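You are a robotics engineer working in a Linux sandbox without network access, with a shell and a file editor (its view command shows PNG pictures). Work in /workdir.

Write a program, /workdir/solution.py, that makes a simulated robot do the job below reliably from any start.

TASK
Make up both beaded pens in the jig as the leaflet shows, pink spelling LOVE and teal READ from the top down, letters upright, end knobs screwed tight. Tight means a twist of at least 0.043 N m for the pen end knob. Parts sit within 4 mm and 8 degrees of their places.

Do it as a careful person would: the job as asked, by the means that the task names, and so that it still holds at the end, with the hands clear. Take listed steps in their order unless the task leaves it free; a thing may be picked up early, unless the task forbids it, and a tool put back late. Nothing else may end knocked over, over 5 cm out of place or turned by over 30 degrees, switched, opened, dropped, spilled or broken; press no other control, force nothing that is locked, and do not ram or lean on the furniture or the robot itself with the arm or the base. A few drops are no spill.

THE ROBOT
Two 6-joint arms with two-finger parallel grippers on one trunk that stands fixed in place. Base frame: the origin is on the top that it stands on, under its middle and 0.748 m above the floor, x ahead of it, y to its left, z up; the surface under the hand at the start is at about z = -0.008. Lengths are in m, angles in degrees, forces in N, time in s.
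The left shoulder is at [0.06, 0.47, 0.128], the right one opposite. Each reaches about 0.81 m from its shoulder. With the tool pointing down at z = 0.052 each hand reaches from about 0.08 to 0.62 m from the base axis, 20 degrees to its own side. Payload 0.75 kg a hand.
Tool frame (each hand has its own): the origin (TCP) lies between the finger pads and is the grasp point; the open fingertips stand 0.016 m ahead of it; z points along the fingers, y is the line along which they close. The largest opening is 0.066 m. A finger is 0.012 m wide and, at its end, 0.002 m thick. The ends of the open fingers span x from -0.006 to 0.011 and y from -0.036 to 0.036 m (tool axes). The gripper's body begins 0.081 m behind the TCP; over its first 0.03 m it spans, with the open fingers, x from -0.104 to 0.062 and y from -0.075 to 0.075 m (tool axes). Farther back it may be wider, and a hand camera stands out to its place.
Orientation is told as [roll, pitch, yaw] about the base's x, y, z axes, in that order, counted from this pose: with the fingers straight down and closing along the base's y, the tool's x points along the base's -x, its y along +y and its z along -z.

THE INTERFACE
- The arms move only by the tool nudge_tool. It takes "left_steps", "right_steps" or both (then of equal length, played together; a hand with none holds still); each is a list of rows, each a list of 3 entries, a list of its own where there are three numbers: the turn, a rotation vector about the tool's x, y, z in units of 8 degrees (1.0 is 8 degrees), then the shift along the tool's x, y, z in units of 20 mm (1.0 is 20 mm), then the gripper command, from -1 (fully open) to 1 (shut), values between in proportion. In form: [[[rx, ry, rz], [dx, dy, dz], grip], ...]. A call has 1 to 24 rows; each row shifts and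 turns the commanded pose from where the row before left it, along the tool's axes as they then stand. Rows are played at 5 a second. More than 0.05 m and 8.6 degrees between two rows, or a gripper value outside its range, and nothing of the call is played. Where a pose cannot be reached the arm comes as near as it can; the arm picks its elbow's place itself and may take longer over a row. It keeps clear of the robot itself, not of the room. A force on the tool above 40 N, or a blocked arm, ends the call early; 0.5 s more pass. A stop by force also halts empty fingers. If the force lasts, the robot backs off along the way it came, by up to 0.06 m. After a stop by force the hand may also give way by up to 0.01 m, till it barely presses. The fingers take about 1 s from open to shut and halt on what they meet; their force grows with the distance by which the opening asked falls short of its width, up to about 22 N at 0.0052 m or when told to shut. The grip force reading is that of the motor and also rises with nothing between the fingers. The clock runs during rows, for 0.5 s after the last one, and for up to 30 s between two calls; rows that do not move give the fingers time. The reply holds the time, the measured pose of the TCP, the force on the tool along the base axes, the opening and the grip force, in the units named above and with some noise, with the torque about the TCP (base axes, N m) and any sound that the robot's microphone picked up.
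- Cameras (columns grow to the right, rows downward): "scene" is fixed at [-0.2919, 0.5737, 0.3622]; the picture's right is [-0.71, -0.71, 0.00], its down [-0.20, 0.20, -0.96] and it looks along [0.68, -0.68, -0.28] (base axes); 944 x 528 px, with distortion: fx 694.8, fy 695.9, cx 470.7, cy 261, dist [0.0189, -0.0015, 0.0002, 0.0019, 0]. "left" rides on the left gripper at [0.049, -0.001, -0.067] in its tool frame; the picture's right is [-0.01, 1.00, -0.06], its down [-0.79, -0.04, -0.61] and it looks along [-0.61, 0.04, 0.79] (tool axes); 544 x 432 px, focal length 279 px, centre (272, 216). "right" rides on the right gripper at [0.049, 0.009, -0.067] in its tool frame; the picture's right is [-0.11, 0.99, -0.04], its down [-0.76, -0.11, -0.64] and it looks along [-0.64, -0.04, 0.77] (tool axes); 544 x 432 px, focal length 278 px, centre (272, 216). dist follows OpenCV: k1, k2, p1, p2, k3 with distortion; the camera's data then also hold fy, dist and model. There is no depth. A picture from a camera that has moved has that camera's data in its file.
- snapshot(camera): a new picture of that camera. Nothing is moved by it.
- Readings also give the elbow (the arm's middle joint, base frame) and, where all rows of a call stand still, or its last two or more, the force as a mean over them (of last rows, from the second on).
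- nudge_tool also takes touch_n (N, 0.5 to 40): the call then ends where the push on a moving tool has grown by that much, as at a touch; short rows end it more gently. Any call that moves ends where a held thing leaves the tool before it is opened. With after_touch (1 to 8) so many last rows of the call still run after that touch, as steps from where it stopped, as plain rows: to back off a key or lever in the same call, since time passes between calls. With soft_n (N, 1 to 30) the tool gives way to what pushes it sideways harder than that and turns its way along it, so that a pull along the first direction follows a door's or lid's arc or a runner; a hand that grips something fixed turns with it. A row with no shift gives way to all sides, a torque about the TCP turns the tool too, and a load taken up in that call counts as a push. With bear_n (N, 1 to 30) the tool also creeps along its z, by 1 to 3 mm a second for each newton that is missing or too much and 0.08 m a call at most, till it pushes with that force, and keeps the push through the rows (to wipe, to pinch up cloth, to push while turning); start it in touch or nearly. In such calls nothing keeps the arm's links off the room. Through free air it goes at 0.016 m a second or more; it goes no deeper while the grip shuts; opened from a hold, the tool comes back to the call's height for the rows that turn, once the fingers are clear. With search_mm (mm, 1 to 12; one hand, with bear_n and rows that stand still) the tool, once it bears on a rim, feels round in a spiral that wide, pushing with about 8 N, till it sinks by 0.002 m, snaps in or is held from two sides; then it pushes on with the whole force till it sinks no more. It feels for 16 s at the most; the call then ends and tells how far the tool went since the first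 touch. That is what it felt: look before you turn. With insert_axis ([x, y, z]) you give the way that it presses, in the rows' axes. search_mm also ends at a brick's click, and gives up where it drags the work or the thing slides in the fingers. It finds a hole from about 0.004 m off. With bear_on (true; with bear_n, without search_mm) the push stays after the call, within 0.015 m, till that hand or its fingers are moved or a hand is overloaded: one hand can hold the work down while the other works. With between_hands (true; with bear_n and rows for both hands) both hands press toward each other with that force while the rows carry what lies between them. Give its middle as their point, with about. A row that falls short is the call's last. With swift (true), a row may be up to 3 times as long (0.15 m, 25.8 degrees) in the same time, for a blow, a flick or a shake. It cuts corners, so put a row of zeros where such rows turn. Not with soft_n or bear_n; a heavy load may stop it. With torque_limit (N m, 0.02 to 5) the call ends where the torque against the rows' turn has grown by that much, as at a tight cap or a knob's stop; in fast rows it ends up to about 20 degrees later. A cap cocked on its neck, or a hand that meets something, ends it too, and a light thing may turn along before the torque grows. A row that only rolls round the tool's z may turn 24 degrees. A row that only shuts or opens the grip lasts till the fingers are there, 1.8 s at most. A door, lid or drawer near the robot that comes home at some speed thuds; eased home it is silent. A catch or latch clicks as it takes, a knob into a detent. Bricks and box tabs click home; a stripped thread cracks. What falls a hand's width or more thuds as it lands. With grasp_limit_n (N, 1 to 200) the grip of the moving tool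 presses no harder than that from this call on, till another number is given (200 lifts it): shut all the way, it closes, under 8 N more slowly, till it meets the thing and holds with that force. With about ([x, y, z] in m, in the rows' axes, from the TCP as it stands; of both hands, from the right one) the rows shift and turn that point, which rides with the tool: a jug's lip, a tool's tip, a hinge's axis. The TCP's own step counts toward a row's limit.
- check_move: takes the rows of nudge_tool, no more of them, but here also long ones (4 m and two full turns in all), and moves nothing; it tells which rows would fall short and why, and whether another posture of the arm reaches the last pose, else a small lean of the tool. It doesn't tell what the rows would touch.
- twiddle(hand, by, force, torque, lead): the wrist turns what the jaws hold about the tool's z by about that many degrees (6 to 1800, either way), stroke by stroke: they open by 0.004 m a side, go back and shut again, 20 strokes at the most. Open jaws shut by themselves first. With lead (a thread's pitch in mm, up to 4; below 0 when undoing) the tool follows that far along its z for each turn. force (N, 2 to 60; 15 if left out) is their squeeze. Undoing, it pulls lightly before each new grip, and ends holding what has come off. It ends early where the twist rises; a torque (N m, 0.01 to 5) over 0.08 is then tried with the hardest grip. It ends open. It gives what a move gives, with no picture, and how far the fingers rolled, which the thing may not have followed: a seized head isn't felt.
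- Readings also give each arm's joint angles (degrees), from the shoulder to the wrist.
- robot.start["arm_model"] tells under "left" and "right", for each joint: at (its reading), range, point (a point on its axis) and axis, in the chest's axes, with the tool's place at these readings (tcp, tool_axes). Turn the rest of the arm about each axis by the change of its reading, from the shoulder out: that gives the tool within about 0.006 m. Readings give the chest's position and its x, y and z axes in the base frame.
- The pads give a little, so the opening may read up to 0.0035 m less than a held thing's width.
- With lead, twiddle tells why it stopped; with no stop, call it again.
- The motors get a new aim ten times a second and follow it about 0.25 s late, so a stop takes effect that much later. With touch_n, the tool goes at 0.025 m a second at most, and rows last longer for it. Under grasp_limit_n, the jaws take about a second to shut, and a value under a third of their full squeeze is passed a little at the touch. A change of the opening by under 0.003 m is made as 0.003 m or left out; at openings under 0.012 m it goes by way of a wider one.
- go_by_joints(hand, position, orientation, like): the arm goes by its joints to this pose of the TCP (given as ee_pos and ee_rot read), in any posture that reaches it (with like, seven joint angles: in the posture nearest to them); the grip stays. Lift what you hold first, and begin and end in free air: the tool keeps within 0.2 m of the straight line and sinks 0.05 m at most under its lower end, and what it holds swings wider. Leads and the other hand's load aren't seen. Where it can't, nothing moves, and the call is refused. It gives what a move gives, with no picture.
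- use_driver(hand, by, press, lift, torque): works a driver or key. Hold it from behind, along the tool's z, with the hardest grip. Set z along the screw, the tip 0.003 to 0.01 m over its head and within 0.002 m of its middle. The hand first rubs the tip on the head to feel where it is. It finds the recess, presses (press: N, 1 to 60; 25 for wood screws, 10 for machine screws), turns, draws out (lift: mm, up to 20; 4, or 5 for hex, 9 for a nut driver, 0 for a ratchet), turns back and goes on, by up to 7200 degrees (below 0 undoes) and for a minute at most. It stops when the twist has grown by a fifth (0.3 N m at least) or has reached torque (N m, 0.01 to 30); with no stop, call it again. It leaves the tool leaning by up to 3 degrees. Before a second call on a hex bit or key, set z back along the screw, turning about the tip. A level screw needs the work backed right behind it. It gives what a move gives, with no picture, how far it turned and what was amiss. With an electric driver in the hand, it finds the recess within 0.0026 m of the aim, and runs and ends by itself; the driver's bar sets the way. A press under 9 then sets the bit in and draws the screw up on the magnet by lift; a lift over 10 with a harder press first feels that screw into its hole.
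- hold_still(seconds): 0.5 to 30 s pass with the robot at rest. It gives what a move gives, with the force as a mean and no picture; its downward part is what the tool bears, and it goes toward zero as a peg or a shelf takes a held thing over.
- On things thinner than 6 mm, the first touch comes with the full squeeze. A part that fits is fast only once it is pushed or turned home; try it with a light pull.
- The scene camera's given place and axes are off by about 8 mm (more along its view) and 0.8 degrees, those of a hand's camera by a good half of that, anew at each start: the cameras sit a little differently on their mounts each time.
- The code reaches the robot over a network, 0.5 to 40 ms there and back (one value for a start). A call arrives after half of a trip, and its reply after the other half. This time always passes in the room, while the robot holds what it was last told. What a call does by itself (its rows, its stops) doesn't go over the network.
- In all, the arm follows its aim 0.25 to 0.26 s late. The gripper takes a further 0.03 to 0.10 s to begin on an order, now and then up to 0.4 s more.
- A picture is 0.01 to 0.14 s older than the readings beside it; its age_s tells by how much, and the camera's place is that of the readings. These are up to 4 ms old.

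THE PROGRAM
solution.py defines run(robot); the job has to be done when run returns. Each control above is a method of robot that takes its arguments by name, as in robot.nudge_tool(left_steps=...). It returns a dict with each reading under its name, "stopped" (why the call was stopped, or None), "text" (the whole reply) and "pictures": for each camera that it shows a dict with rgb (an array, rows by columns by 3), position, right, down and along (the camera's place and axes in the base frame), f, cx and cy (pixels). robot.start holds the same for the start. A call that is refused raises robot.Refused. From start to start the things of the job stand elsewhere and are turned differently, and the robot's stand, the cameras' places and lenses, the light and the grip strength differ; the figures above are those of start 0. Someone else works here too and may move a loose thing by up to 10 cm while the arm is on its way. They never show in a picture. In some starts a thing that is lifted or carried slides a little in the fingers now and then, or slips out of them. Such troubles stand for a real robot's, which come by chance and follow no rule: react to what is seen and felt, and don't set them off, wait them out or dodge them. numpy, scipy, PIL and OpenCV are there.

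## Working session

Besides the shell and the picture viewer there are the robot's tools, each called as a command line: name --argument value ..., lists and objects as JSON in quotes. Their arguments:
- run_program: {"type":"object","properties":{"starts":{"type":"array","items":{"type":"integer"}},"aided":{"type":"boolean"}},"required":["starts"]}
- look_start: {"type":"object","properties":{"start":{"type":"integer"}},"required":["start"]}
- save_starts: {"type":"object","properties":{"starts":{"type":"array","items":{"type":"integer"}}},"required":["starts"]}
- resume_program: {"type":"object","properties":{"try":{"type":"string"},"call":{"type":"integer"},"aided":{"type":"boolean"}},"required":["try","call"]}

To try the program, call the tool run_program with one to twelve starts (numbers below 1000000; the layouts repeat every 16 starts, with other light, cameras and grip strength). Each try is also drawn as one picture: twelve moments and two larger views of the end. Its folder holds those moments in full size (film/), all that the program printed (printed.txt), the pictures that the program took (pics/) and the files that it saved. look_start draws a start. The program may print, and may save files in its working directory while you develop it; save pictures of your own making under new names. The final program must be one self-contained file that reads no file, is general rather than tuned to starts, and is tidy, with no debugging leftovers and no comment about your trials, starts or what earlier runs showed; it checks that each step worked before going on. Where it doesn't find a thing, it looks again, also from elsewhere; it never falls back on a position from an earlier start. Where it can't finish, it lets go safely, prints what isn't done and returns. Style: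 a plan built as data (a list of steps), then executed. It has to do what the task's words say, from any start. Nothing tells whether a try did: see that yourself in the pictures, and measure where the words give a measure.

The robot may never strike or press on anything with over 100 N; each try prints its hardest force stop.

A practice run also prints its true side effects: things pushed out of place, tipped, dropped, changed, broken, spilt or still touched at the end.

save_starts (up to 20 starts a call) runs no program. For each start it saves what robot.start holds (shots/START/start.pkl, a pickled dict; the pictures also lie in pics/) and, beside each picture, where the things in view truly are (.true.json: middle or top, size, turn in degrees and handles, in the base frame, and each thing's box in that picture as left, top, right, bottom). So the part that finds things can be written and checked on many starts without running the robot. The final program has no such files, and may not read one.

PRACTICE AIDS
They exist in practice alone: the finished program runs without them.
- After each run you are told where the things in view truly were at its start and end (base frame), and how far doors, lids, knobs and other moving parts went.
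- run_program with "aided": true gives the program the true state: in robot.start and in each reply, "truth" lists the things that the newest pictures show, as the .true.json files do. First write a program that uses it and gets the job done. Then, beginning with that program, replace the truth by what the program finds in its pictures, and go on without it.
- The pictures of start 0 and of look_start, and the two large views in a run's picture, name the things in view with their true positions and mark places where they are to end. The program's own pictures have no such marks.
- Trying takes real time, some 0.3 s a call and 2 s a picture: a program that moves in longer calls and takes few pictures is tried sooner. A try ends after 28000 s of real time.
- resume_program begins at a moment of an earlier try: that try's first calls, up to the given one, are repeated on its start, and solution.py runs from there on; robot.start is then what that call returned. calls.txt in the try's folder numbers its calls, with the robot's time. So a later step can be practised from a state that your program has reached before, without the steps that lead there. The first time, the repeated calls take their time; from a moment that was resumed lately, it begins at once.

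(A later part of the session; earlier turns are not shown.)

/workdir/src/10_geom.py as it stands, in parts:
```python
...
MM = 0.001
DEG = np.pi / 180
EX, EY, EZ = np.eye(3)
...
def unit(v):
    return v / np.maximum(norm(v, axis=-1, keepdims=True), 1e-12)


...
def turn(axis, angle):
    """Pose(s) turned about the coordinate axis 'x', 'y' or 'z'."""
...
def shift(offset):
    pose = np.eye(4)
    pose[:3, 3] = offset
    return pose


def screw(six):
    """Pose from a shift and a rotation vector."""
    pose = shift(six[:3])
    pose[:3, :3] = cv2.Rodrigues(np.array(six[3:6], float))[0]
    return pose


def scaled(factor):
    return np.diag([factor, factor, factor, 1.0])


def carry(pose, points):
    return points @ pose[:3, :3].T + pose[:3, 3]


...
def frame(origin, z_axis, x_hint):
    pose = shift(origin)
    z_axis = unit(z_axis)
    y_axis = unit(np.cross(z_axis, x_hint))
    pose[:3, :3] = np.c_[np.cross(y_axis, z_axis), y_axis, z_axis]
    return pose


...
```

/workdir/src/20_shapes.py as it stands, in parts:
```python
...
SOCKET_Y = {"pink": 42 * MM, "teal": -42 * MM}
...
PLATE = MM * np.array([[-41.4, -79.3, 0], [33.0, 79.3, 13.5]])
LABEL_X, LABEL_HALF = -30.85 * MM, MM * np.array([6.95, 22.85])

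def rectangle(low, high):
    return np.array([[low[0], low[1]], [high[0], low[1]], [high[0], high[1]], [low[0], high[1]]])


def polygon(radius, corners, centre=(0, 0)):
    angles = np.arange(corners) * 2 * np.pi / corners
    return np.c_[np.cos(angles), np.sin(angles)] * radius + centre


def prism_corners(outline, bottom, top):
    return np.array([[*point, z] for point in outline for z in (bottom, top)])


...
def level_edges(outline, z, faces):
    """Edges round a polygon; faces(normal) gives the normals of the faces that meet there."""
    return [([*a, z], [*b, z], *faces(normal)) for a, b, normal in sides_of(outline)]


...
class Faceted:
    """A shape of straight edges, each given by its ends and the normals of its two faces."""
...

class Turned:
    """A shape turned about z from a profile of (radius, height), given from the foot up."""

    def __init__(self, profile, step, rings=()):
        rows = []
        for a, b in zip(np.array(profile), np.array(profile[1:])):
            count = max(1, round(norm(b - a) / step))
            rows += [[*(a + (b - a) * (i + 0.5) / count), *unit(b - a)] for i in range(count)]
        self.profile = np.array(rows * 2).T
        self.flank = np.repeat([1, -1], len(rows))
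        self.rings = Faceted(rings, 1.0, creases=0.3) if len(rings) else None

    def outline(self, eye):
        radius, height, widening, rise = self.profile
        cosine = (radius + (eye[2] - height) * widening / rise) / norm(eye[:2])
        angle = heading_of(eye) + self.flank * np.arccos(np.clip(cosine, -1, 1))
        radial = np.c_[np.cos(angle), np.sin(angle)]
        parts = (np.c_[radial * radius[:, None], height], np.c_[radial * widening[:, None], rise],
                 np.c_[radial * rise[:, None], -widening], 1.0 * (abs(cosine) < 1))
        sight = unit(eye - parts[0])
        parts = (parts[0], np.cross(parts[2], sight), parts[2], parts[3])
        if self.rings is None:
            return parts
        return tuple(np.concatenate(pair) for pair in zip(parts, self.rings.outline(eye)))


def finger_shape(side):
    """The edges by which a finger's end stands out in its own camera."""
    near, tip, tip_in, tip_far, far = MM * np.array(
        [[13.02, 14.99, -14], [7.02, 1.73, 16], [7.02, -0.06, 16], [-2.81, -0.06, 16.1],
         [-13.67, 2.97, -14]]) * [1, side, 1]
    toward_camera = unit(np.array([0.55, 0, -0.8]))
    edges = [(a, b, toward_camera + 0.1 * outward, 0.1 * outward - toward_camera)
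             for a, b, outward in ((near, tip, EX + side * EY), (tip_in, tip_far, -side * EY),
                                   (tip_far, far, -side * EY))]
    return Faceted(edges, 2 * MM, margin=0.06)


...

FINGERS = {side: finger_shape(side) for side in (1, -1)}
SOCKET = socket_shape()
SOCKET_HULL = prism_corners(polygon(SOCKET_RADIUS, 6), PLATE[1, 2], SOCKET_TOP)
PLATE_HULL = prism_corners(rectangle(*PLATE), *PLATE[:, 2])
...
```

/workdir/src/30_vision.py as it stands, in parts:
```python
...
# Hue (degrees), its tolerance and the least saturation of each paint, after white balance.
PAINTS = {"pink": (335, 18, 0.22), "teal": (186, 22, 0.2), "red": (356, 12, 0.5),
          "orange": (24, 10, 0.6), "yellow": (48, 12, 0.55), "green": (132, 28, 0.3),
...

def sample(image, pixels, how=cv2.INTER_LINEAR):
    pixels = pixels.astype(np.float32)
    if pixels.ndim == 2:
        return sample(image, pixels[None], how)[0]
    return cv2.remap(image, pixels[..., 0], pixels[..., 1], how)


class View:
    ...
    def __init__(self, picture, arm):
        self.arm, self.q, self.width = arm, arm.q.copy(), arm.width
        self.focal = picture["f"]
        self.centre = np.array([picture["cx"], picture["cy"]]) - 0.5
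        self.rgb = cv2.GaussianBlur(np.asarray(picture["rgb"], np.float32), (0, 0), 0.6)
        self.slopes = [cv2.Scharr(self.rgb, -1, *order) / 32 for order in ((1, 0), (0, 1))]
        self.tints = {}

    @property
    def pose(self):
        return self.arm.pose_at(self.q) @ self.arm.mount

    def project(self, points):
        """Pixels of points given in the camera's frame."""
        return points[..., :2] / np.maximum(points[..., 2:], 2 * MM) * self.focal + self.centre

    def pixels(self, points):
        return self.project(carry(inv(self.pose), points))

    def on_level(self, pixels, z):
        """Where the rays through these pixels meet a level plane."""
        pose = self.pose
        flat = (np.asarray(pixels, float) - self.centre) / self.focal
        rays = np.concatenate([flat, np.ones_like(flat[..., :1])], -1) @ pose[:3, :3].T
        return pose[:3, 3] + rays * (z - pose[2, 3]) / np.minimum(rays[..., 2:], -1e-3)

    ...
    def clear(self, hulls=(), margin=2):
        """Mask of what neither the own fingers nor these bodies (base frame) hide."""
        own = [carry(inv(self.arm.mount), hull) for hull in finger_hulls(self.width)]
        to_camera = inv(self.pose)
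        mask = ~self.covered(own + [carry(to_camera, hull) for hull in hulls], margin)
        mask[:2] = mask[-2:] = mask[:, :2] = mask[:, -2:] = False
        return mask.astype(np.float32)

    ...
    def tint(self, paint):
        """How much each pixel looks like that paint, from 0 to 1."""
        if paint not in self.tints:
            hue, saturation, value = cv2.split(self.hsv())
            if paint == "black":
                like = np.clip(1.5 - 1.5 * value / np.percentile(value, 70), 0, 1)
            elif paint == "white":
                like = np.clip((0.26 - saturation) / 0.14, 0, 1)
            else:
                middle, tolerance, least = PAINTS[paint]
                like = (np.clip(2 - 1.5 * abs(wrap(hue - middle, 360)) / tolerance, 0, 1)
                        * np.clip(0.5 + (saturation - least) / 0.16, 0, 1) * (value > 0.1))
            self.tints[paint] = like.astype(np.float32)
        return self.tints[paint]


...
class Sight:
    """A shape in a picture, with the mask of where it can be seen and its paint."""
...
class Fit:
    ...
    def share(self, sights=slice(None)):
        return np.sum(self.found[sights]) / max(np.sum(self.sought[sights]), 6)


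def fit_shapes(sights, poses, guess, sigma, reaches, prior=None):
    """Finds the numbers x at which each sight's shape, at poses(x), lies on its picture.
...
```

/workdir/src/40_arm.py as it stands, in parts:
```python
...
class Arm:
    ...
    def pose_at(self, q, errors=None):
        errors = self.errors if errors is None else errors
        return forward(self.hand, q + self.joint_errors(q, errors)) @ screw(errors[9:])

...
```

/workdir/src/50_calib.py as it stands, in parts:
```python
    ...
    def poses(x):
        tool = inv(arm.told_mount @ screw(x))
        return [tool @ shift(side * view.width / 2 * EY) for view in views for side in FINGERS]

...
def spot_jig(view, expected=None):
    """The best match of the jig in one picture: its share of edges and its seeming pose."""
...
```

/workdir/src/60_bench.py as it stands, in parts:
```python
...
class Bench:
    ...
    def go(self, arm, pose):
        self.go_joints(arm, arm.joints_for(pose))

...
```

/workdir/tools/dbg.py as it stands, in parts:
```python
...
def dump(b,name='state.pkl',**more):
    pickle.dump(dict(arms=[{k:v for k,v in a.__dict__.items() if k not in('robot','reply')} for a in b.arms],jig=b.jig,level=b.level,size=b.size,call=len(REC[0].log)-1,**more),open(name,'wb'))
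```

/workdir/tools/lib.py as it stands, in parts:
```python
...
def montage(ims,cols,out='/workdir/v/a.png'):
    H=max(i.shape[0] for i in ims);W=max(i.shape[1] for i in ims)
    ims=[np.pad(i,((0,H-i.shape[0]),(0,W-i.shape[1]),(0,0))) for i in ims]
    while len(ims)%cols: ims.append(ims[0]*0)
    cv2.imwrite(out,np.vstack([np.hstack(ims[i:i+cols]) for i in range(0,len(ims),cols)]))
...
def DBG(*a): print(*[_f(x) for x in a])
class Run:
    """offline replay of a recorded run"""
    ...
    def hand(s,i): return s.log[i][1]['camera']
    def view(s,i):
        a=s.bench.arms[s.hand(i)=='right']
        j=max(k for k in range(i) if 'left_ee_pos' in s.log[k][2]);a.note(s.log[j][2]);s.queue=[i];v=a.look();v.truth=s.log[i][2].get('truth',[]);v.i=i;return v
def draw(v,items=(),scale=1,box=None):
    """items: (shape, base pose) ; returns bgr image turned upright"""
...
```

View /workdir/v/a.png

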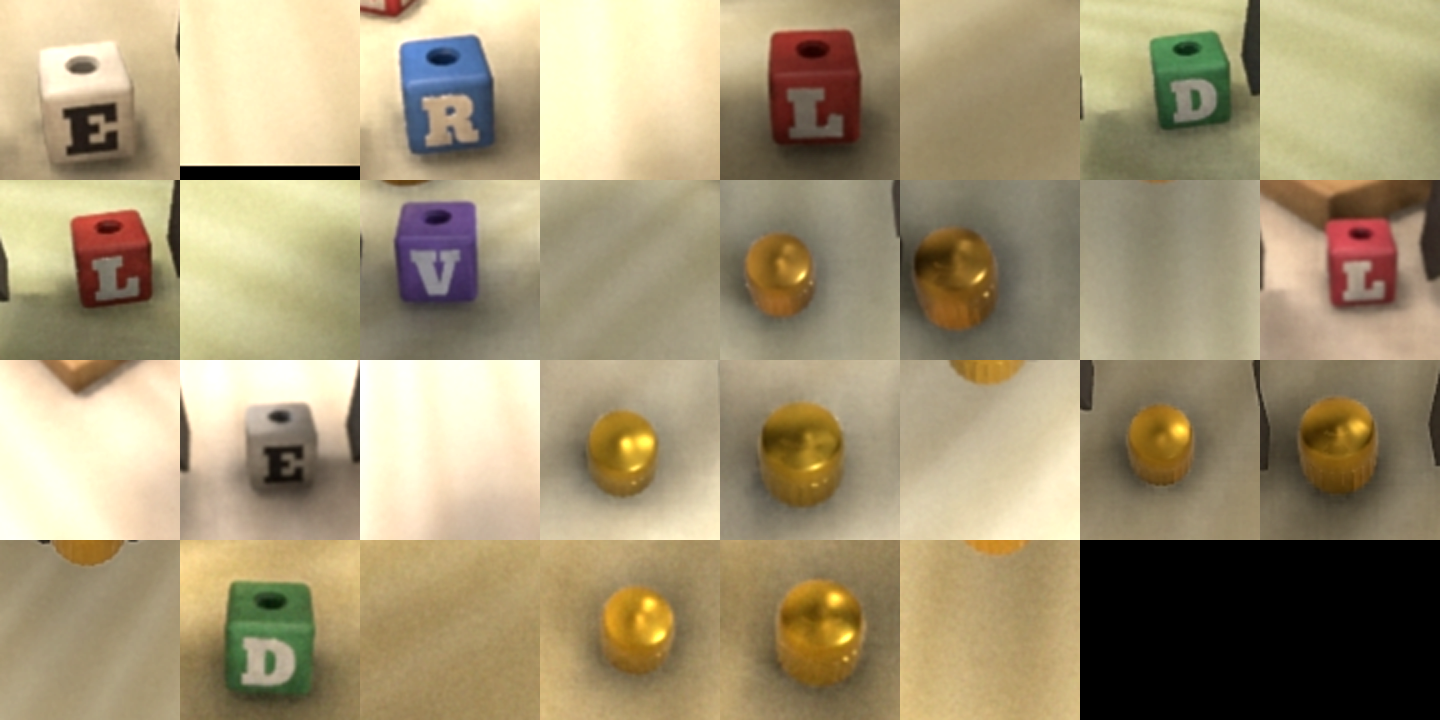

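View /workdir/v/b.png

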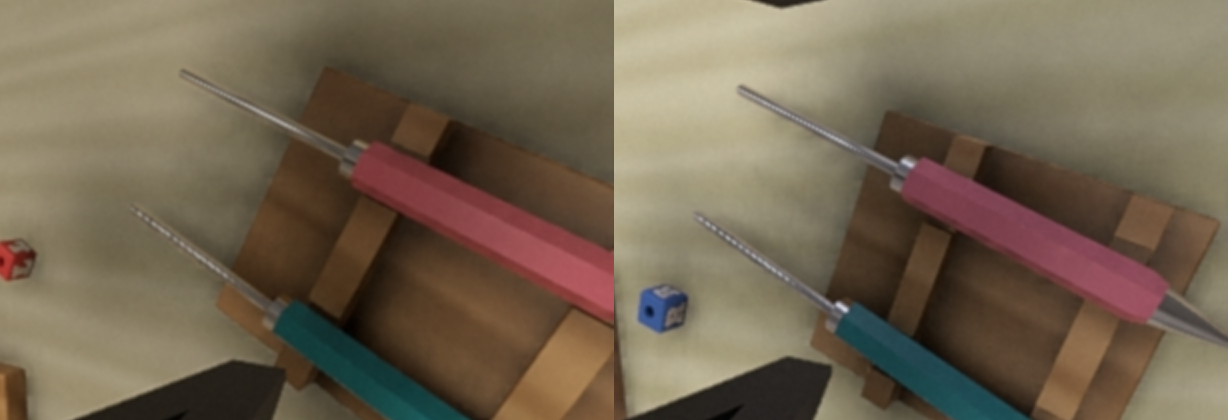

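```bash
cd /workdir && python - <<'E'
s=open('src/20_shapes.py').read()
a=s.index('class Turned:');b=s.index('def finger_shape')
s=s[:a]+'''class Convex:
    """A convex shape given by its corners, with edges that may be seen on its faces."""

    def __init__(self, corners, count, markings=None):
        self.corners, self.count, self.markings = corners, count, markings
        self.middle = corners.mean(0)

    def outline(self, eye):
        seen = carry(inv(frame(eye, self.middle - eye, np.array([0.5, 0.7, 0.2]))), self.corners)
        flat = seen[:, :2] / seen[:, 2:]
        loop = cv2.convexHull(np.float32(1000 * flat), returnPoints=False).ravel()
        loop = np.r_[loop, loop[0]]
        run = np.r_[0, np.cumsum(norm(np.diff(flat[loop], axis=0), axis=1))]
        at = np.interp((np.arange(self.count) + 0.5) / self.count * run[-1], run, range(len(run)))
        first, second = self.corners[loop[at.astype(int)]], self.corners[loop[at.astype(int) + 1]]
        points = first + (second - first) * (at % 1)[:, None]
        outward = unit(np.cross(second - first, points - eye))
        rim = (points, np.cross(outward, unit(points - eye)), outward, np.ones(self.count))
        if self.markings is None:
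            return rim
        return tuple(np.concatenate(pair) for pair in zip(rim, self.markings.outline(eye)))


def turned(profile, corners=24):
    """Corners of a shape turned about z from a profile of (radius, height) in mm."""
    return MM * np.vstack([np.c_[polygon(radius, corners), np.full(corners, height)]
                           for radius, height in profile])


def bead_shape(edge=BEAD_EDGE, rounding=0.9 * MM, hole=2.75 * MM):
    """A cube with rounded edges and a hole along z, about its middle."""
    signs = np.array(list(itertools.product((1, -1), repeat=3)))
    corner = edge / 2 + rounding * (unit(np.maximum(signs[:-1], 0)) - 1)
    mouths = [edge for up in (1, -1) for edge in
              level_edges(polygon(hole, 14), up * edge / 2, lambda n: (up * EZ, up * EZ))]
    return Convex((signs[:, None] * corner).reshape(-1, 3), 48, Faceted(mouths, 1.0))


'''+s[b:]
s=s.replace('''LABEL_X, LABEL_HALF''','''BEAD_EDGE = 15 * MM
LABEL_X, LABEL_HALF''',1)
s=s.replace("mouths = [edge for up in (1, -1) for edge in","mouths = [side for up in (1, -1) for side in")
s=s.replace('''FINGERS = {''','''BEAD = bead_shape()
KNOB = Convex(turned([(7.6, -8.5), (8, -8), (8, 4), (7, 6), (4.5, 7.7), (1.5, 8.5)]), 48)
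FINGERS = {''')
open('src/20_shapes.py','w').write(s)
E
cat > tools/t5.py <<'E'
exec(open('tools/lib.py').read())
ims=[];res=[]
for s in (0,1,3,4,6,10,11,13):
    r=Run(f'011_start{s}');b=r.bench;out=[]
    for t,k,i in r.state['marks']:
        if k in('shut','lifted') or 'barrel' in t['name']: continue
        v=r.view(i);p=np.array(t['centre']);knob='knob' in t['name'];sh=KNOB if knob else BEAD;paint='gold' if knob else t['name'].split()[0]
        C=inv(v.pose);S=[Sight(v,sh,v.clear(),None if paint=='white' else paint)]
        P=lambda x:shift(p+x[:3])@turn('z',t['yaw']*DEG+x[3])@scaled(b.size)
        ty=v.arm.pose_at(v.q)[:3,1]
        f=max((fit_shapes(S,lambda x:[C@P(x)],np.r_[ty*d,0],[.005,.005,.001,.1],(10,8,6,4,3,2,2),np.zeros(4)) for d in(-.004,0,.004)),key=Fit.share)
        f=fit_shapes(S,lambda x:[C@P(x)],f.x,[.01,.01,.01,.1],(3,2,2,2))
        res.append((s,i,k,t,P(f.x)))
        if k=='hover': out.append(f"{v.arm.hand[0]}({p[0]:.2f},{p[1]:.2f}):{np.round(f.x[:3]/MM).astype(int)}")
        if k!='hover' or s==3: ims.append(draw(v,[(sh,P(f.x))],2,(v.pixels(P(f.x)[:3,3]),36)))
    print(s,*out)
montage(ims[:40],10);pickle.dump(res,open('v/fits.pkl','wb'))
E
python tools/t5.py
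```

```text
0 r(0.32,-0.30):[-1  0 -4] r(0.42,-0.21):[ 2 -2 -5] r(0.35,-0.20):[-1  0 -4] r(0.44,-0.12):[ 2  1 -7] r(0.42,-0.09):[ 2  1 -6] r(0.26,-0.01):[-1  1 -3] l(0.40,0.00):[ 0 -4 -2] l(0.41,0.04):[ 2 -4 -7] l(0.25,0.04):[ 2 -3 -4] l(0.40,0.18):[ 4 -4 -8]
1 r(0.24,-0.51):[-2 -5 -6] r(0.23,-0.45):[ 2 -3 -3] r(0.28,-0.41):[ 0 -4 -5] r(0.28,-0.36):[-1 -3 -4] r(0.46,-0.33):[ 3 -3 -1] r(0.21,-0.33):[-2  0 -4] r(0.37,-0.23):[ 2 -1 -1] r(0.30,-0.20):[-1 -1 -3]
3 r(0.52,-0.22):[ 7 -2 -4] r(0.42,-0.18):[ 5  0 -4] r(0.37,-0.16):[ 6 -1 -2] r(0.32,-0.13):[ 9 -1 -6] r(0.40,-0.08):[ 6 -3 -6] r(0.45,-0.06):[ 6 -2 -3] l(0.41,0.11):[ 8 -5 -7] l(0.30,0.12):[ 4 -1 -4] l(0.36,0.13):[ 3  0 -6] l(0.07,0.19):[  7  -3 -10]
4 r(0.41,-0.29):[ 2  1 -3] r(0.46,-0.23):[ 3  0 -3] r(0.42,-0.20):[ 2  1 -3] r(0.43,-0.15):[ 2  1 -3] r(0.47,-0.13):[ 4  2 -6] r(0.30,-0.09):[ 3  2 -5] r(0.46,-0.09):[ 3  1 -3] r(0.28,-0.01):[ 2  2 -6]
6 r(0.36,-0.24):[ 0  1 -5] r(0.28,-0.23):[ 0  3 -5] r(0.41,-0.22):[ 1 -1 -2] r(0.31,-0.15):[ 3 -1 -4] r(0.23,-0.02):[ 2  1 -2] l(0.25,0.02):[ 3 -2 -3] l(0.18,0.03):[ 3 -1 -3] l(0.42,0.07):[ 3 -6 -3] l(0.27,0.14):[ 3 -3 -8]
10 r(0.36,-0.41):[ 7  1 -6] r(0.49,-0.33):[ 5  0 -4] r(0.33,-0.30):[ 5  3 -5] r(0.20,-0.26):[ 3  4 -5] r(0.29,-0.21):[ 7  1 -7] r(0.19,-0.19):[ 2  5 -6] r(0.27,-0.12):[ 4  2 -4] r(0.43,-0.08):[ 2  4 -5] l(0.36,0.14):[ 2 -1 -8]
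11 r(0.35,-0.32):[ 2  3 -5] r(0.34,-0.25):[ 2  4 -6] r(0.40,-0.07):[ 1  2 -3] r(0.39,-0.00):[ 0  5 -5] l(0.41,0.03):[ 0 -1 -3] l(0.25,0.08):[ 1 -2 -5] l(0.31,0.10):[-1  1 -1] l(0.39,0.10):[ 0 -2 -5] l(0.09,0.17):[-2 -3 -9]
13 r(0.30,-0.25):[ 8  0 -3] r(0.11,-0.21):[ 4 -1 -3] r(0.38,-0.21):[ 4 -3 -4] r(0.47,-0.17):[ 4 -4 -2] r(0.42,-0.16):[ 9  0 -4] r(0.36,-0.14):[ 1 -1  3] r(0.43,-0.05):[ 3 -4 -3] l(0.18,0.04):[5 0 2] l(0.34,0.15):[ 8 -2 -9] l(0.37,0.33):[ 6  1 -8]
```

View /workdir/v/a.png

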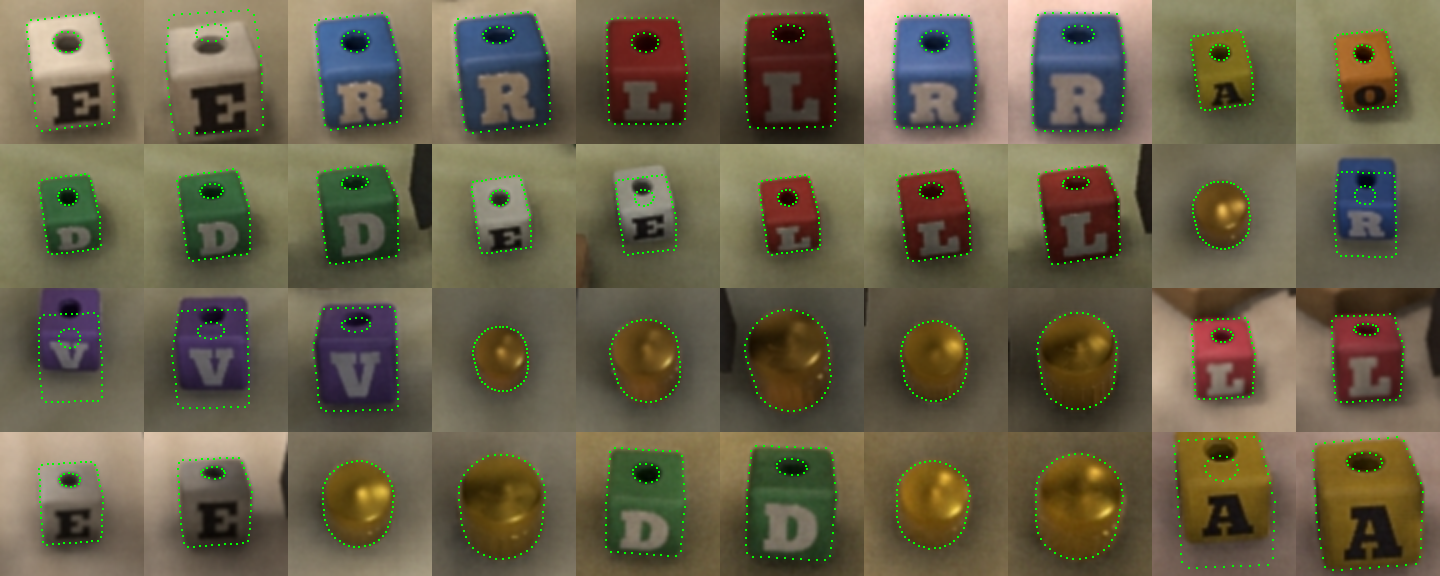

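```bash
cd /workdir && cat > tools/t6.py <<'E'
exec(open('tools/lib.py').read())
res=pickle.load(open('v/fits.pkl','rb'));R={};F={}
N=56;g=((np.arange(N)+.5)/N-.5)*BEAD_EDGE
for s,i,k,t,P in res:
    if 'bead' not in t['name']: continue
    r=R.get(s) or R.setdefault(s,Run(f'011_start{s}'));v=r.view(i)
    Q=max((P@turn('z',j*np.pi/2) for j in range(4)),key=lambda Q:(inv(Q)@v.pose)[0,3])
    U,V=np.meshgrid(g,-g);im=sample(v.rgb,v.pixels(carry(Q,np.dstack([U*0+BEAD_EDGE/2,U,V]))))
    c=t['name'].split()[0];x=im.min(2) if c in('red','blue','green','purple') else -im[...,0]
    lo,hi=np.percentile(x[6:-6,6:-6],[25,92]);F.setdefault(c,[]).extend([np.clip((x-lo)/(hi-lo),0,1)]*(1 if k=='hover' else 3))
ims=[];L={}
for c,f in F.items():
    m=np.median(f,0);d=np.array([abs(x-m)[6:-6,6:-6].mean() for x in f]);m=np.mean([x for x,e in zip(f,d) if e<=np.median(d)],0)
    ims.append(cv2.resize(np.uint8(np.dstack([m]*3)*255),None,fx=3,fy=3));L[c]=cv2.resize(m,(14,14),interpolation=cv2.INTER_AREA)
for row in range(14): print('  '.join(''.join('.+#'[int(x>.3)+int(x>.62)] for x in L[c][row]) for c in L))
print(list(L));montage(ims,7)
# size from triples
import collections
G=collections.defaultdict(list)
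for s,i,k,t,P in res: G[s,tuple(t['centre'])].append((i,t,P))
for (s,c),g in G.items():
    if len(g)<3: continue
    r=R[s];t=g[0][1];knob='knob' in t['name'];paint='gold' if knob else t['name'].split()[0]
    V=[r.view(i) for i,_,_ in g];rays=[P[:3,3]-v.pose[:3,3] for v,(i,t,P) in zip(V,g)]
    A=np.vstack([np.c_[np.eye(3),-ray] for ray in rays]);y=np.hstack([v.pose[:3,3] for v in V]);x=np.linalg.lstsq(A,y,rcond=None)[0]
    DBG(s,paint,x[3],np.round((x[:3]-c)/MM,1),round(np.std(A@x-y)/MM,2),[round(r.view(i).width/r.bench.size/MM,1) for u,k,i in r.state['marks'] if k=='shut' and u['centre']==t['centre']])
E
python tools/t6.py
```

```text
..............  ..............  ..............  ..............  +.............  .............+  .............+
..............  ..............  ..............  ..............  +.............  ...++++++++...  ..............
...+++#++.....  ..............  ..............  ..............  +..#####+.....  ..+####+###...  ...#####+.....
...#######....  .....++++.....  ...+######+...  ....+###+.....  +.+#######....  ..+####+###+..  ..+#####+.....
...#######+...  ....##+###....  ...+###++##...  ....+####.....  ...########...  ...####+##+...  ...#####+.....
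...+##+.###...  ...+##..##+...  ....###..+#...  .....#+##+....  ...+##++###...  ...+###.##+...  ...+###+......
...+##+.###...  ...###..###...  ....###+..+...  ....+#+##+....  ...+######+...  ....###+##....  ....###.......
...+##+.###...  ...###..###...  ....####......  ....+#+###....  ...+######....  ....###+#+....  ....###..++...
...+##+.###...  ...###..###...  ....###+.++...  ....######+...  ...+######....  ....+####+....  ....###..##...
...+##++###...  ...###++###...  ...+###..##...  ...+##+###+...  ...###++##+...  .....####.....  ...+###++##...
...#######....  ...+######++..  ...########+..  +..###+####+..  ...####+###...  .....++++.....  ...########...
...++++++.....  .+.++####++++.  ...########+..  +.+###+####++.  ...#+++.+#+...  ......++......  ...+#######...
..............  .++++++++++++.  ...++++++++++.  +++++++++++++.  +.............  +............+  ..............
..............  ...+++++++++..  ...+++++++++..  .++++++++++++.  #+............  ++...........+  +............+
['green', 'orange', 'white', 'yellow', 'blue', 'purple', 'red']
0 white 0.929 [-2. -5.6 3.8] 1.19 (14.2)
0 blue 0.987 [-0.5 0.2 -1.] 0.11 (14.2)
0 red 0.971 [0.4 -1.4 -0.4] 0.11 (14.2)
1 blue 0.967 [-2.7 -2.9 0.3] 0.18 (14.)
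3 green 0.984 [4.7 -2.1 -0.6] 0.26 (13.9)
3 red 0.977 [4.7 -2.7 0.2] 0.06 (13.9)
3 purple 0.926 [-1.4 3.3 4.1] 0.69 (13.9)
3 gold 0.941 [6. 1.1 0.1] 0.22 (14.6)
6 gold 0.934 [1.6 1.2 3.5] 0.17 (15.2)
10 red 0.953 [2.6 -0.6 1.4] 0.19 (14.)
10 white 0.93 [2.2 -3.1 3.2] 0.68 (14.)
10 gold 0.945 [0.1 1.4 0.6] 0.05 (14.7)
11 green 0.958 [-1.7 1.2 0.5] 0.3 (14.1)
11 gold 0.931 [-1.8 1. 2.3] 0.39 (14.1)
13 yellow 0.957 [1. -3. 1.6] 1.76 (14.1)
13 white 1.037 [4.1 1. -2.] 1. (14.1)
13 gold 0.917 [4.8 2. 3.5] 0.27 (15.)
13 gold 0.95 [4.1 2.1 0.3] 0.1 (14.3)
```

View /workdir/v/a.png

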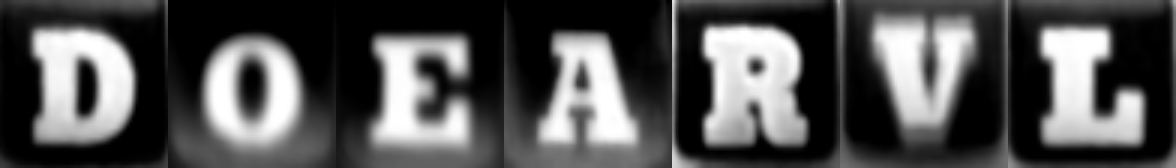

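```bash
cd /workdir && python - <<'E'
import cv2,numpy as np
im=cv2.imread('v/a.png',0)/255.
cen={'L':(6,85,87,58),'O':(1,84,92,56),'V':(5,84,77,60),'E':(2,85,91,56),'R':(4,84,86,58),'A':(3,84,90,56),'D':(0,84,86,58)}
out={}
for k,(i,cx,cy,h) in cen.items():
    a=im[:,i*168:(i+1)*168][cy-h:cy+h,cx-h:cx+h];out[k]=cv2.resize((a>.52).astype(float),(10,10),interpolation=cv2.INTER_AREA)
for r in range(10): print(' '.join(''.join('.#'[int(x>.45)] for x in out[k][r]) for k in out))
E
```

```text
.#####.... ....###... .####.###. .########. .#######.. ..#####... .######...
#######... ..######.. .########. .########. #########. ..#####... .#######..
.#####.... .###..###. .####.###. ..###..##. .########. ...####... .########.
.####..... .###..###. .####.###. ..###..... .########. ...#.###.. .###..###.
..###..... .###..###. ..###.##.. ..####.... .#######.. ..##.###.. .###..###.
..###..##. .###..###. ..###.##.. ..####.... .#######.. ..######.. ..##..###.
..###..##. .###..###. ..#####... ..###..##. .#######.. ..#######. ..##..###.
.####.###. .########. ...####... .####..##. .########. .###.####. .###..###.
.########. ..#######. ...####... .########. .####.###. .###.##### .#######..
.########. ...#####.. .......... .########. .####.###. .###.##### .######...
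```

```bash
cd /workdir && cat > tools/t7.py <<'E'
exec(open('tools/lib.py').read())
res=pickle.load(open('v/fits.pkl','rb'));R={};F={}
ring=np.c_[polygon(.0048,16),np.full(16,.0075)];tab=np.c_[polygon(.02,16),np.full(16,-.0075)]
for s,i,k,t,P in res:
    if k!='hover': continue
    r=R.get(s) or R.setdefault(s,Run(f'011_start{s}'));v=r.view(i)
    for c,pts in((t['name'].split()[0],ring),('table'+str(s)+v.arm.hand[0],tab)):
        rgb=np.median(sample(v.rgb,v.pixels(carry(P,pts))),0)*v.arm.balance
        h=cv2.cvtColor(np.float32([[rgb/255]]),cv2.COLOR_RGB2HSV)[0,0]
        F.setdefault(c,[]).append(h*[1,100,100])
for c,f in F.items():
    if 'table' in c: print(c,np.median(f,0).astype(int),end='; ')
print()
for c,f in F.items():
    if 'table' not in c: print(c,' '.join('%d/%d/%d'%tuple(h) for h in f))
E
python tools/t7.py
```

```text
table0r [96  7 56]; table0l [56  8 36]; table1r [278   4  62]; table3r [57 21 47]; table3l [58 14 40]; table4r [49 13 52]; table6r [54 15 52]; table6l [52 15 38]; table10r [34 10 58]; table10l [36  7 52]; table11r [43 17 49]; table11l [55 13 39]; table13r [35 18 52]; table13l [36 12 53]; 
green 135/48/55 137/42/53 134/45/40 130/43/49 133/42/49 131/40/41 140/44/40 132/34/37
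orange 28/73/60 26/63/59 30/72/62 24/67/63 28/69/55 24/59/69 23/60/70 25/73/66
white 199/9/92 197/8/82 216/11/63 227/6/77 54/2/58 211/1/54 220/4/70 212/4/73 127/2/76 168/2/76 204/2/65 203/2/71 223/7/64 226/9/62 29/7/62 58/5/50
yellow 53/69/80 50/60/66 50/74/46 47/65/63 51/61/71 46/61/52 50/64/56 47/75/54
blue 217/65/81 219/61/77 220/62/44 218/62/62 218/62/47 216/57/66 214/59/61 211/57/55
purple 261/47/44 258/45/77 259/41/41 261/47/48 261/44/48 262/43/59 261/44/53 266/46/48
pen 45/81/38 45/80/37 38/72/38 39/72/35 43/78/40 42/76/40 45/75/46 43/73/36 42/71/43
red 0/64/47 351/60/49 3/67/48 350/65/50 358/57/65 351/58/58 347/61/56 355/66/59
```

```bash
cd /workdir && python - <<'E'
s=open('src/20_shapes.py').read()
s=s.replace("BEAD_EDGE = 15 * MM\n","""BEAD_EDGE, BEAD_HOLE = 14.6 * MM, 2.68 * MM
KNOB_RADIUS, KNOB_HEIGHT = 7.55 * MM, 17 * MM
BARREL_RADIUS = 6.9 * MM
# Along a pen from its barrel's middle: the point, the barrel's end, the collar's, the rod's.
PEN_POINT, BARREL_END, COLLAR_END, ROD_END = MM * np.array([-48, 32.5, 36.5, 107])
""")
s=s.replace("hole=2.75 * MM","hole=BEAD_HOLE")
s=s.replace("KNOB = Convex(turned([(7.6, -8.5), (8, -8), (8, 4), (7, 6), (4.5, 7.7), (1.5, 8.5)]), 48)",
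"""KNOB = Convex(turned([(7.2, -8.5), (7.55, -8), (7.55, 4), (6.6, 6), (4.2, 7.7), (1.5, 8.5)]), 48)
BARREL = Convex(prism_corners(polygon(BARREL_RADIUS, 6), -BARREL_END, BARREL_END), 90)
ROD = Convex(prism_corners(polygon(1.5 * MM, 16), COLLAR_END, ROD_END), 60)""")
open('src/20_shapes.py','w').write(s)
s=open('src/30_vision.py').read()
a=s.index('PAINTS = ');b=s.index('def sample')
s=s[:a]+'''PAINTS = {"pink": (335, 18, 0.22), "teal": (186, 22, 0.2), "red": (355, 15, 0.38),
          "orange": (26, 10, 0.45), "yellow": (50, 12, 0.42), "green": (133, 26, 0.24),
          "blue": (217, 16, 0.33), "purple": (264, 22, 0.24), "gold": (40, 15, 0.5)}


'''+s[b:]
open('src/30_vision.py','w').write(s)
E
cat > src/35_parts.py <<'E'
# ---------------------------------------------------------------- recognising the parts

LETTERS = "LOVERAD"
GLYPHS = """
.#####.... ...####... .####.#### .########. .#######.. ..#####... .######...
.#####.... ..######.. .####.#### .########. .########. ..#####... .#######..
..###..... .###..###. .###...##. ..###..##. ..###.###. ...####... ..###.###.
..###..... .###..###. ..###.###. ..###..... ..###.###. ...#.###.. ..##..###.
..###..... .###..###. ..###.##.. ..#####... ..######.. ..##.###.. ..##..###.
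..###..##. .###..###. ..###.##.. ..#####... ..######.. ..######.. ..##..###.
..###..##. .###..###. ...#####.. ..###..... ..###.##.. ..#######. ..##..###.
..###..##. .###..###. ...####... ..###..##. ..###.###. .##...###. ..###.###.
.########. ..######.. ...####... .########. .####.###. ####.##### .#######..
.########. ...####... ....##.... .########. .####.###. ####.##### .######...
"""


@dataclass(frozen=True)
class Kind:
    form: str
    paint: str
    letter: str = ""

    def __str__(self):
        return " ".join(filter(None, (self.paint, self.letter, self.form)))

    @property
    def shape(self):
        return {"bead": BEAD, "knob": KNOB, "barrel": BARREL}[self.form]

    def prints(self):
        """What is not in the part's paint: square pictures, each with the frame of its face."""
        hole = cv2.circle(np.zeros((31, 31), np.float32), (15, 15), 5, 1.0, -1)
        if self.form != "bead":
            return [(hole, frame(-KNOB_HEIGHT / 2 * EZ, -EZ, EX))] * (self.form == "knob")
        glyph = [[sign == "#" for sign in row.split()[LETTERS.index(self.letter)]]
                 for row in GLYPHS.strip().splitlines()]
        letter = np.pad(np.kron(np.float32(glyph), np.ones((2, 2), np.float32)), 5)
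        return ([(hole, frame(BEAD_EDGE / 2 * n, n, EX)) for n in (EZ, -EZ)]
                + [(letter, frame(BEAD_EDGE / 2 * n, n, np.cross(EZ, n)))
                   for n in (EX, EY, -EX, -EY)])


def sketch(view, kind, pose):
    """How a part would look: the corner of its window, its silhouette and its print there."""
    seen = inv(view.pose) @ pose
    pixels = view.project(carry(seen, kind.shape.corners))
    border = 3 + int(0.1 * np.ptp(pixels, axis=0).min())
    corner = np.floor(pixels.min(0)).astype(int) - border
    size = np.minimum(np.ceil(pixels.max(0)).astype(int) + border + 1 - corner, 500)
    body = np.zeros(size[::-1], np.uint8)
    cv2.fillConvexPoly(body, cv2.convexHull(np.int32(16 * (pixels - corner))), 255, cv2.LINE_AA, 4)
    ink = np.zeros(size[::-1], np.float32)
    square = rectangle((-0.5, -0.5), (0.5, 0.5))
    for picture, face in kind.prints():
        face = seen @ face
        if unit(face[:3, 2]) @ unit(face[:3, 3]) < -0.15:
            quad = view.project(carry(face, BEAD_EDGE * np.c_[square, np.zeros(4)])) - corner
            warp = cv2.getPerspectiveTransform(
                np.float32((square * [1, -1] + 0.5) * len(picture) - 0.5), np.float32(quad))
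            ink += cv2.warpPerspective(picture, warp, tuple(size))
    return corner, np.float32(body / 255), cv2.GaussianBlur(ink, (0, 0), 0.8)


def window(image, corner, size):
    return cv2.warpAffine(image, np.c_[np.eye(2), -corner], tuple(size), flags=cv2.INTER_NEAREST)


def likeness(view, kind, pose, clear, reach=0):
    """How well the picture agrees with a part shifted by up to reach pixels, and that shift."""
    corner, body, ink = sketch(view, kind, pose)
    size = np.array(body.shape[::-1]) + 2 * reach
    if kind.paint == "white":
        region, expected = cv2.erode(body, np.ones((2, 2))), ink
    else:
        rim = 5 + 2 * (min(body.shape) // 14)
        region, expected = cv2.dilate(body, np.ones((rim, rim))), body - ink
    shown = window(clear, corner - reach, size)
    seen = window(view.tint("ink" if kind.paint == "white" else kind.paint), corner - reach, size)

    def total(picture, pattern):
        return cv2.matchTemplate(shown * picture, region * pattern, cv2.TM_CCORR)

    area = total(1, 1) + 1e-3
    mean_seen, mean_expected = total(seen, 1) / area, total(1, expected) / area
    together = total(seen, expected) / area - mean_seen * mean_expected
    spread = (np.maximum(total(seen ** 2, 1) / area - mean_seen ** 2, 0.015)
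              * np.maximum(total(1, expected ** 2) / area - mean_expected ** 2, 0.04))
    score = together / np.sqrt(spread) * np.minimum(1, 2 * area / (region.sum() + 1))
    _, best, _, place = cv2.minMaxLoc(score)
    return best, np.array(place) - reach


def match_part(view, kind, poses, clear, within, level=True):
    """The best of some poses of a part, each moved by up to a distance, and its likeness.

    A part is moved on its level, or else at its distance from the camera.
    """
    camera, results = view.pose, []
    for pose in poses:
        seen = carry(inv(camera), pose[:3, 3])
        if seen[2] < 0.03 or abs(seen[:2]).max() > 1.2 * seen[2]:
            continue
        score, step = likeness(view, kind, pose, clear, int(within * view.focal / seen[2]) + 1)
        moved = pose.copy()
        moved[:3, 3] = (view.on_level(view.project(seen) + step, pose[2, 3]) if level else
                        carry(camera, seen + np.r_[step * seen[2] / view.focal, 0]))
        results.append((score, moved))
    return max(results, key=lambda result: result[0], default=(0.0, poses[0]))


def nudged(pose, six):
    """A pose shifted and turned about its own origin, in base axes."""
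    return shift(pose[:3, 3]) @ screw(six) @ shift(-pose[:3, 3]) @ pose


def fit_pose(sights, pose, sigma, reaches=(4, 3, 2, 2)):
    """Sets shapes that share a pose onto their edges; sigma tells how far each number may go."""
    cameras = [inv(sight.view.pose) for sight in sights]
    fit = fit_shapes(sights, lambda x: [camera @ nudged(pose, x) for camera in cameras],
                     np.zeros(6), sigma, reaches)
    return nudged(pose, fit.x), fit


def sight_of(view, kind, clear):
    return Sight(view, kind.shape, clear, None if kind.paint == "white" else kind.paint)


E
python - <<'E'
s=open('/workdir/src/30_vision.py').read()
s=s.replace('''            elif paint == "white":
''','''            elif paint == "ink":
                ground = cv2.morphologyEx(value, cv2.MORPH_CLOSE, np.ones((15, 15)))
                like = np.clip(1.5 - 1.5 * value / (ground + 1e-3), 0, 1)
            elif paint == "white":
''')
s=s.replace('''        self.tints = {}

    @property
    def pose(self):
        return self.arm.pose_at(self.q) @ self.arm.mount
''','''        self.tints = {}

    @property
    def pose(self):
        return self.arm.pose_at(self.q) @ self.arm.mount
''')
open('/workdir/src/30_vision.py','w').write(s)
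E
cat >> tools/lib.py <<'E'
LET=dict(red='L',orange='O',purple='V',white='E',blue='R',yellow='A',green='D')
def kind_of(t):
    c=t['name'].split()[0]
    return Kind('knob','gold') if 'knob' in t['name'] else Kind('bead',c,LET[c]) if 'bead' in t['name'] else Kind('barrel',c) if 'barrel' in t['name'] else None
E
cat > tools/t5.py <<'E'
exec(open('tools/lib.py').read())
ims=[];res={};t0=time.time()
for s in (0,1,3,4,6,10,11,13):
    r=Run(f'011_start{s}');b=r.bench;out=[];obs=[]
    jobs=[(t,k,i) for t,k,i in r.state['marks'] if k in('hover','near','at')]+[(t,'far',i) for i in r.snaps[6:] if i<=r.state['ready'] for t in r.state['things']]
    v=None
    for t,k,i in jobs:
        K=kind_of(t)
        if K is None or K.form=='barrel': continue
        if v is None or v.i!=i: v=r.view(i);cl=v.clear([carry(b.jig@shift(y*EY),SOCKET_HULL) for y in SOCKET_Y.values()]+[carry(b.jig,PLATE_HULL)])
        p=np.array(t['centre'])
        P=shift(p)@turn('z',t['yaw']*DEG)@scaled(b.size)
        if sample(cl,v.pixels(p[None]))[0]<.9: continue
        sc,Q=match_part(v,K,[P],cl,.01,False)
        Q,f=fit_pose([sight_of(v,K,cl)],Q,[.005,.005,.005,.01,.01,.1])
        if k!='far': out.append(f'{K.paint[:2]}{sc:.2f}/{f.share():.1f}')
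        if sc>.6 and f.share()>.5 and f.sought.sum()>46: obs.append((i,k,t,inv(v.pose)@Q))
        if k!='far' and (K.paint=='white' or s==13): ims.append(draw(v,[(K.shape,Q)],2,(v.pixels(Q[:3,3]),36)))
    J=[]
    for i in r.snaps[6:]:
        if i<=r.state['ready']:
            v=r.view(i);q,j=spot_jig(v,b.jig)
            if q>.55: J.append((i,inv(v.pose)@j))
    print(s,len(obs),len(J),*out);res[s]=obs,J
montage(ims[:40],10);pickle.dump(res,open('v/fits2.pkl','wb'));print(time.time()-t0)
E
python tools/t5.py
```

```text
0 184 25 gr0.86/0.8 or0.84/0.9 wh0.91/0.8 wh0.91/0.8 wh0.90/0.7 ye0.85/0.8 wh0.91/0.8 bl0.84/0.8 bl0.84/0.9 bl0.85/0.9 pu0.77/0.8 go0.82/0.8 re0.81/0.8 re0.81/0.9 re0.81/0.9 go0.81/0.9
1 126 19 wh0.90/0.8 ye0.79/0.9 re0.82/0.8 or0.79/0.9 wh0.89/0.7 bl0.84/0.8 bl0.85/0.9 bl0.86/0.9 gr0.77/0.9 pu0.85/0.9
3 180 27 ye0.85/0.8 or0.87/0.8 gr0.83/0.9 gr0.81/0.9 gr0.80/0.9 wh0.91/0.8 wh0.88/0.8 re0.74/0.9 re0.72/0.9 re0.74/0.9 go0.82/0.9 bl0.78/0.9 pu0.79/0.9 pu0.76/0.9 pu0.76/0.9 go0.83/0.9 go0.86/0.8 go0.88/0.7
4 179 28 gr0.85/0.8 pu0.87/0.9 or0.85/0.9 wh0.93/0.8 wh0.92/0.9 bl0.85/0.8 re0.83/0.9 ye0.87/0.8
6 165 26 ye0.86/0.9 re0.82/0.8 wh0.94/0.9 gr0.80/0.8 wh0.95/0.9 pu0.84/0.9 bl0.86/0.9 or0.86/0.9 go0.88/0.8 go0.93/0.8 go0.94/0.7
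10 162 28 ye0.75/0.8 gr0.74/0.8 re0.73/0.8 re0.74/0.9 re0.80/0.9 or0.68/0.8 wh0.92/0.7 wh0.90/0.7 wh0.87/0.7 wh0.88/0.7 pu0.74/0.9 bl0.71/0.9 go0.83/0.9 go0.87/0.8 go0.89/0.7
11 143 25 bl0.77/0.8 re0.80/0.9 pu0.81/0.9 or0.85/0.8 wh0.88/0.8 gr0.88/0.8 gr0.86/0.8 gr0.86/0.8 wh0.92/0.8 ye0.84/0.8 go0.81/0.6 go0.85/0.7 go0.88/0.7
13 148 24 or0.88/0.8 bl0.73/0.9 ye0.79/0.8 ye0.76/0.8 ye0.75/0.8 pu0.79/0.9 re0.89/0.9 wh0.89/0.7 wh0.90/0.6 wh0.88/0.6 gr0.69/0.9 wh0.91/0.7 go0.79/0.9 go0.83/0.7 go0.85/0.7 go0.79/0.9 go0.85/0.8 go0.86/0.7
33.189249992370605
```

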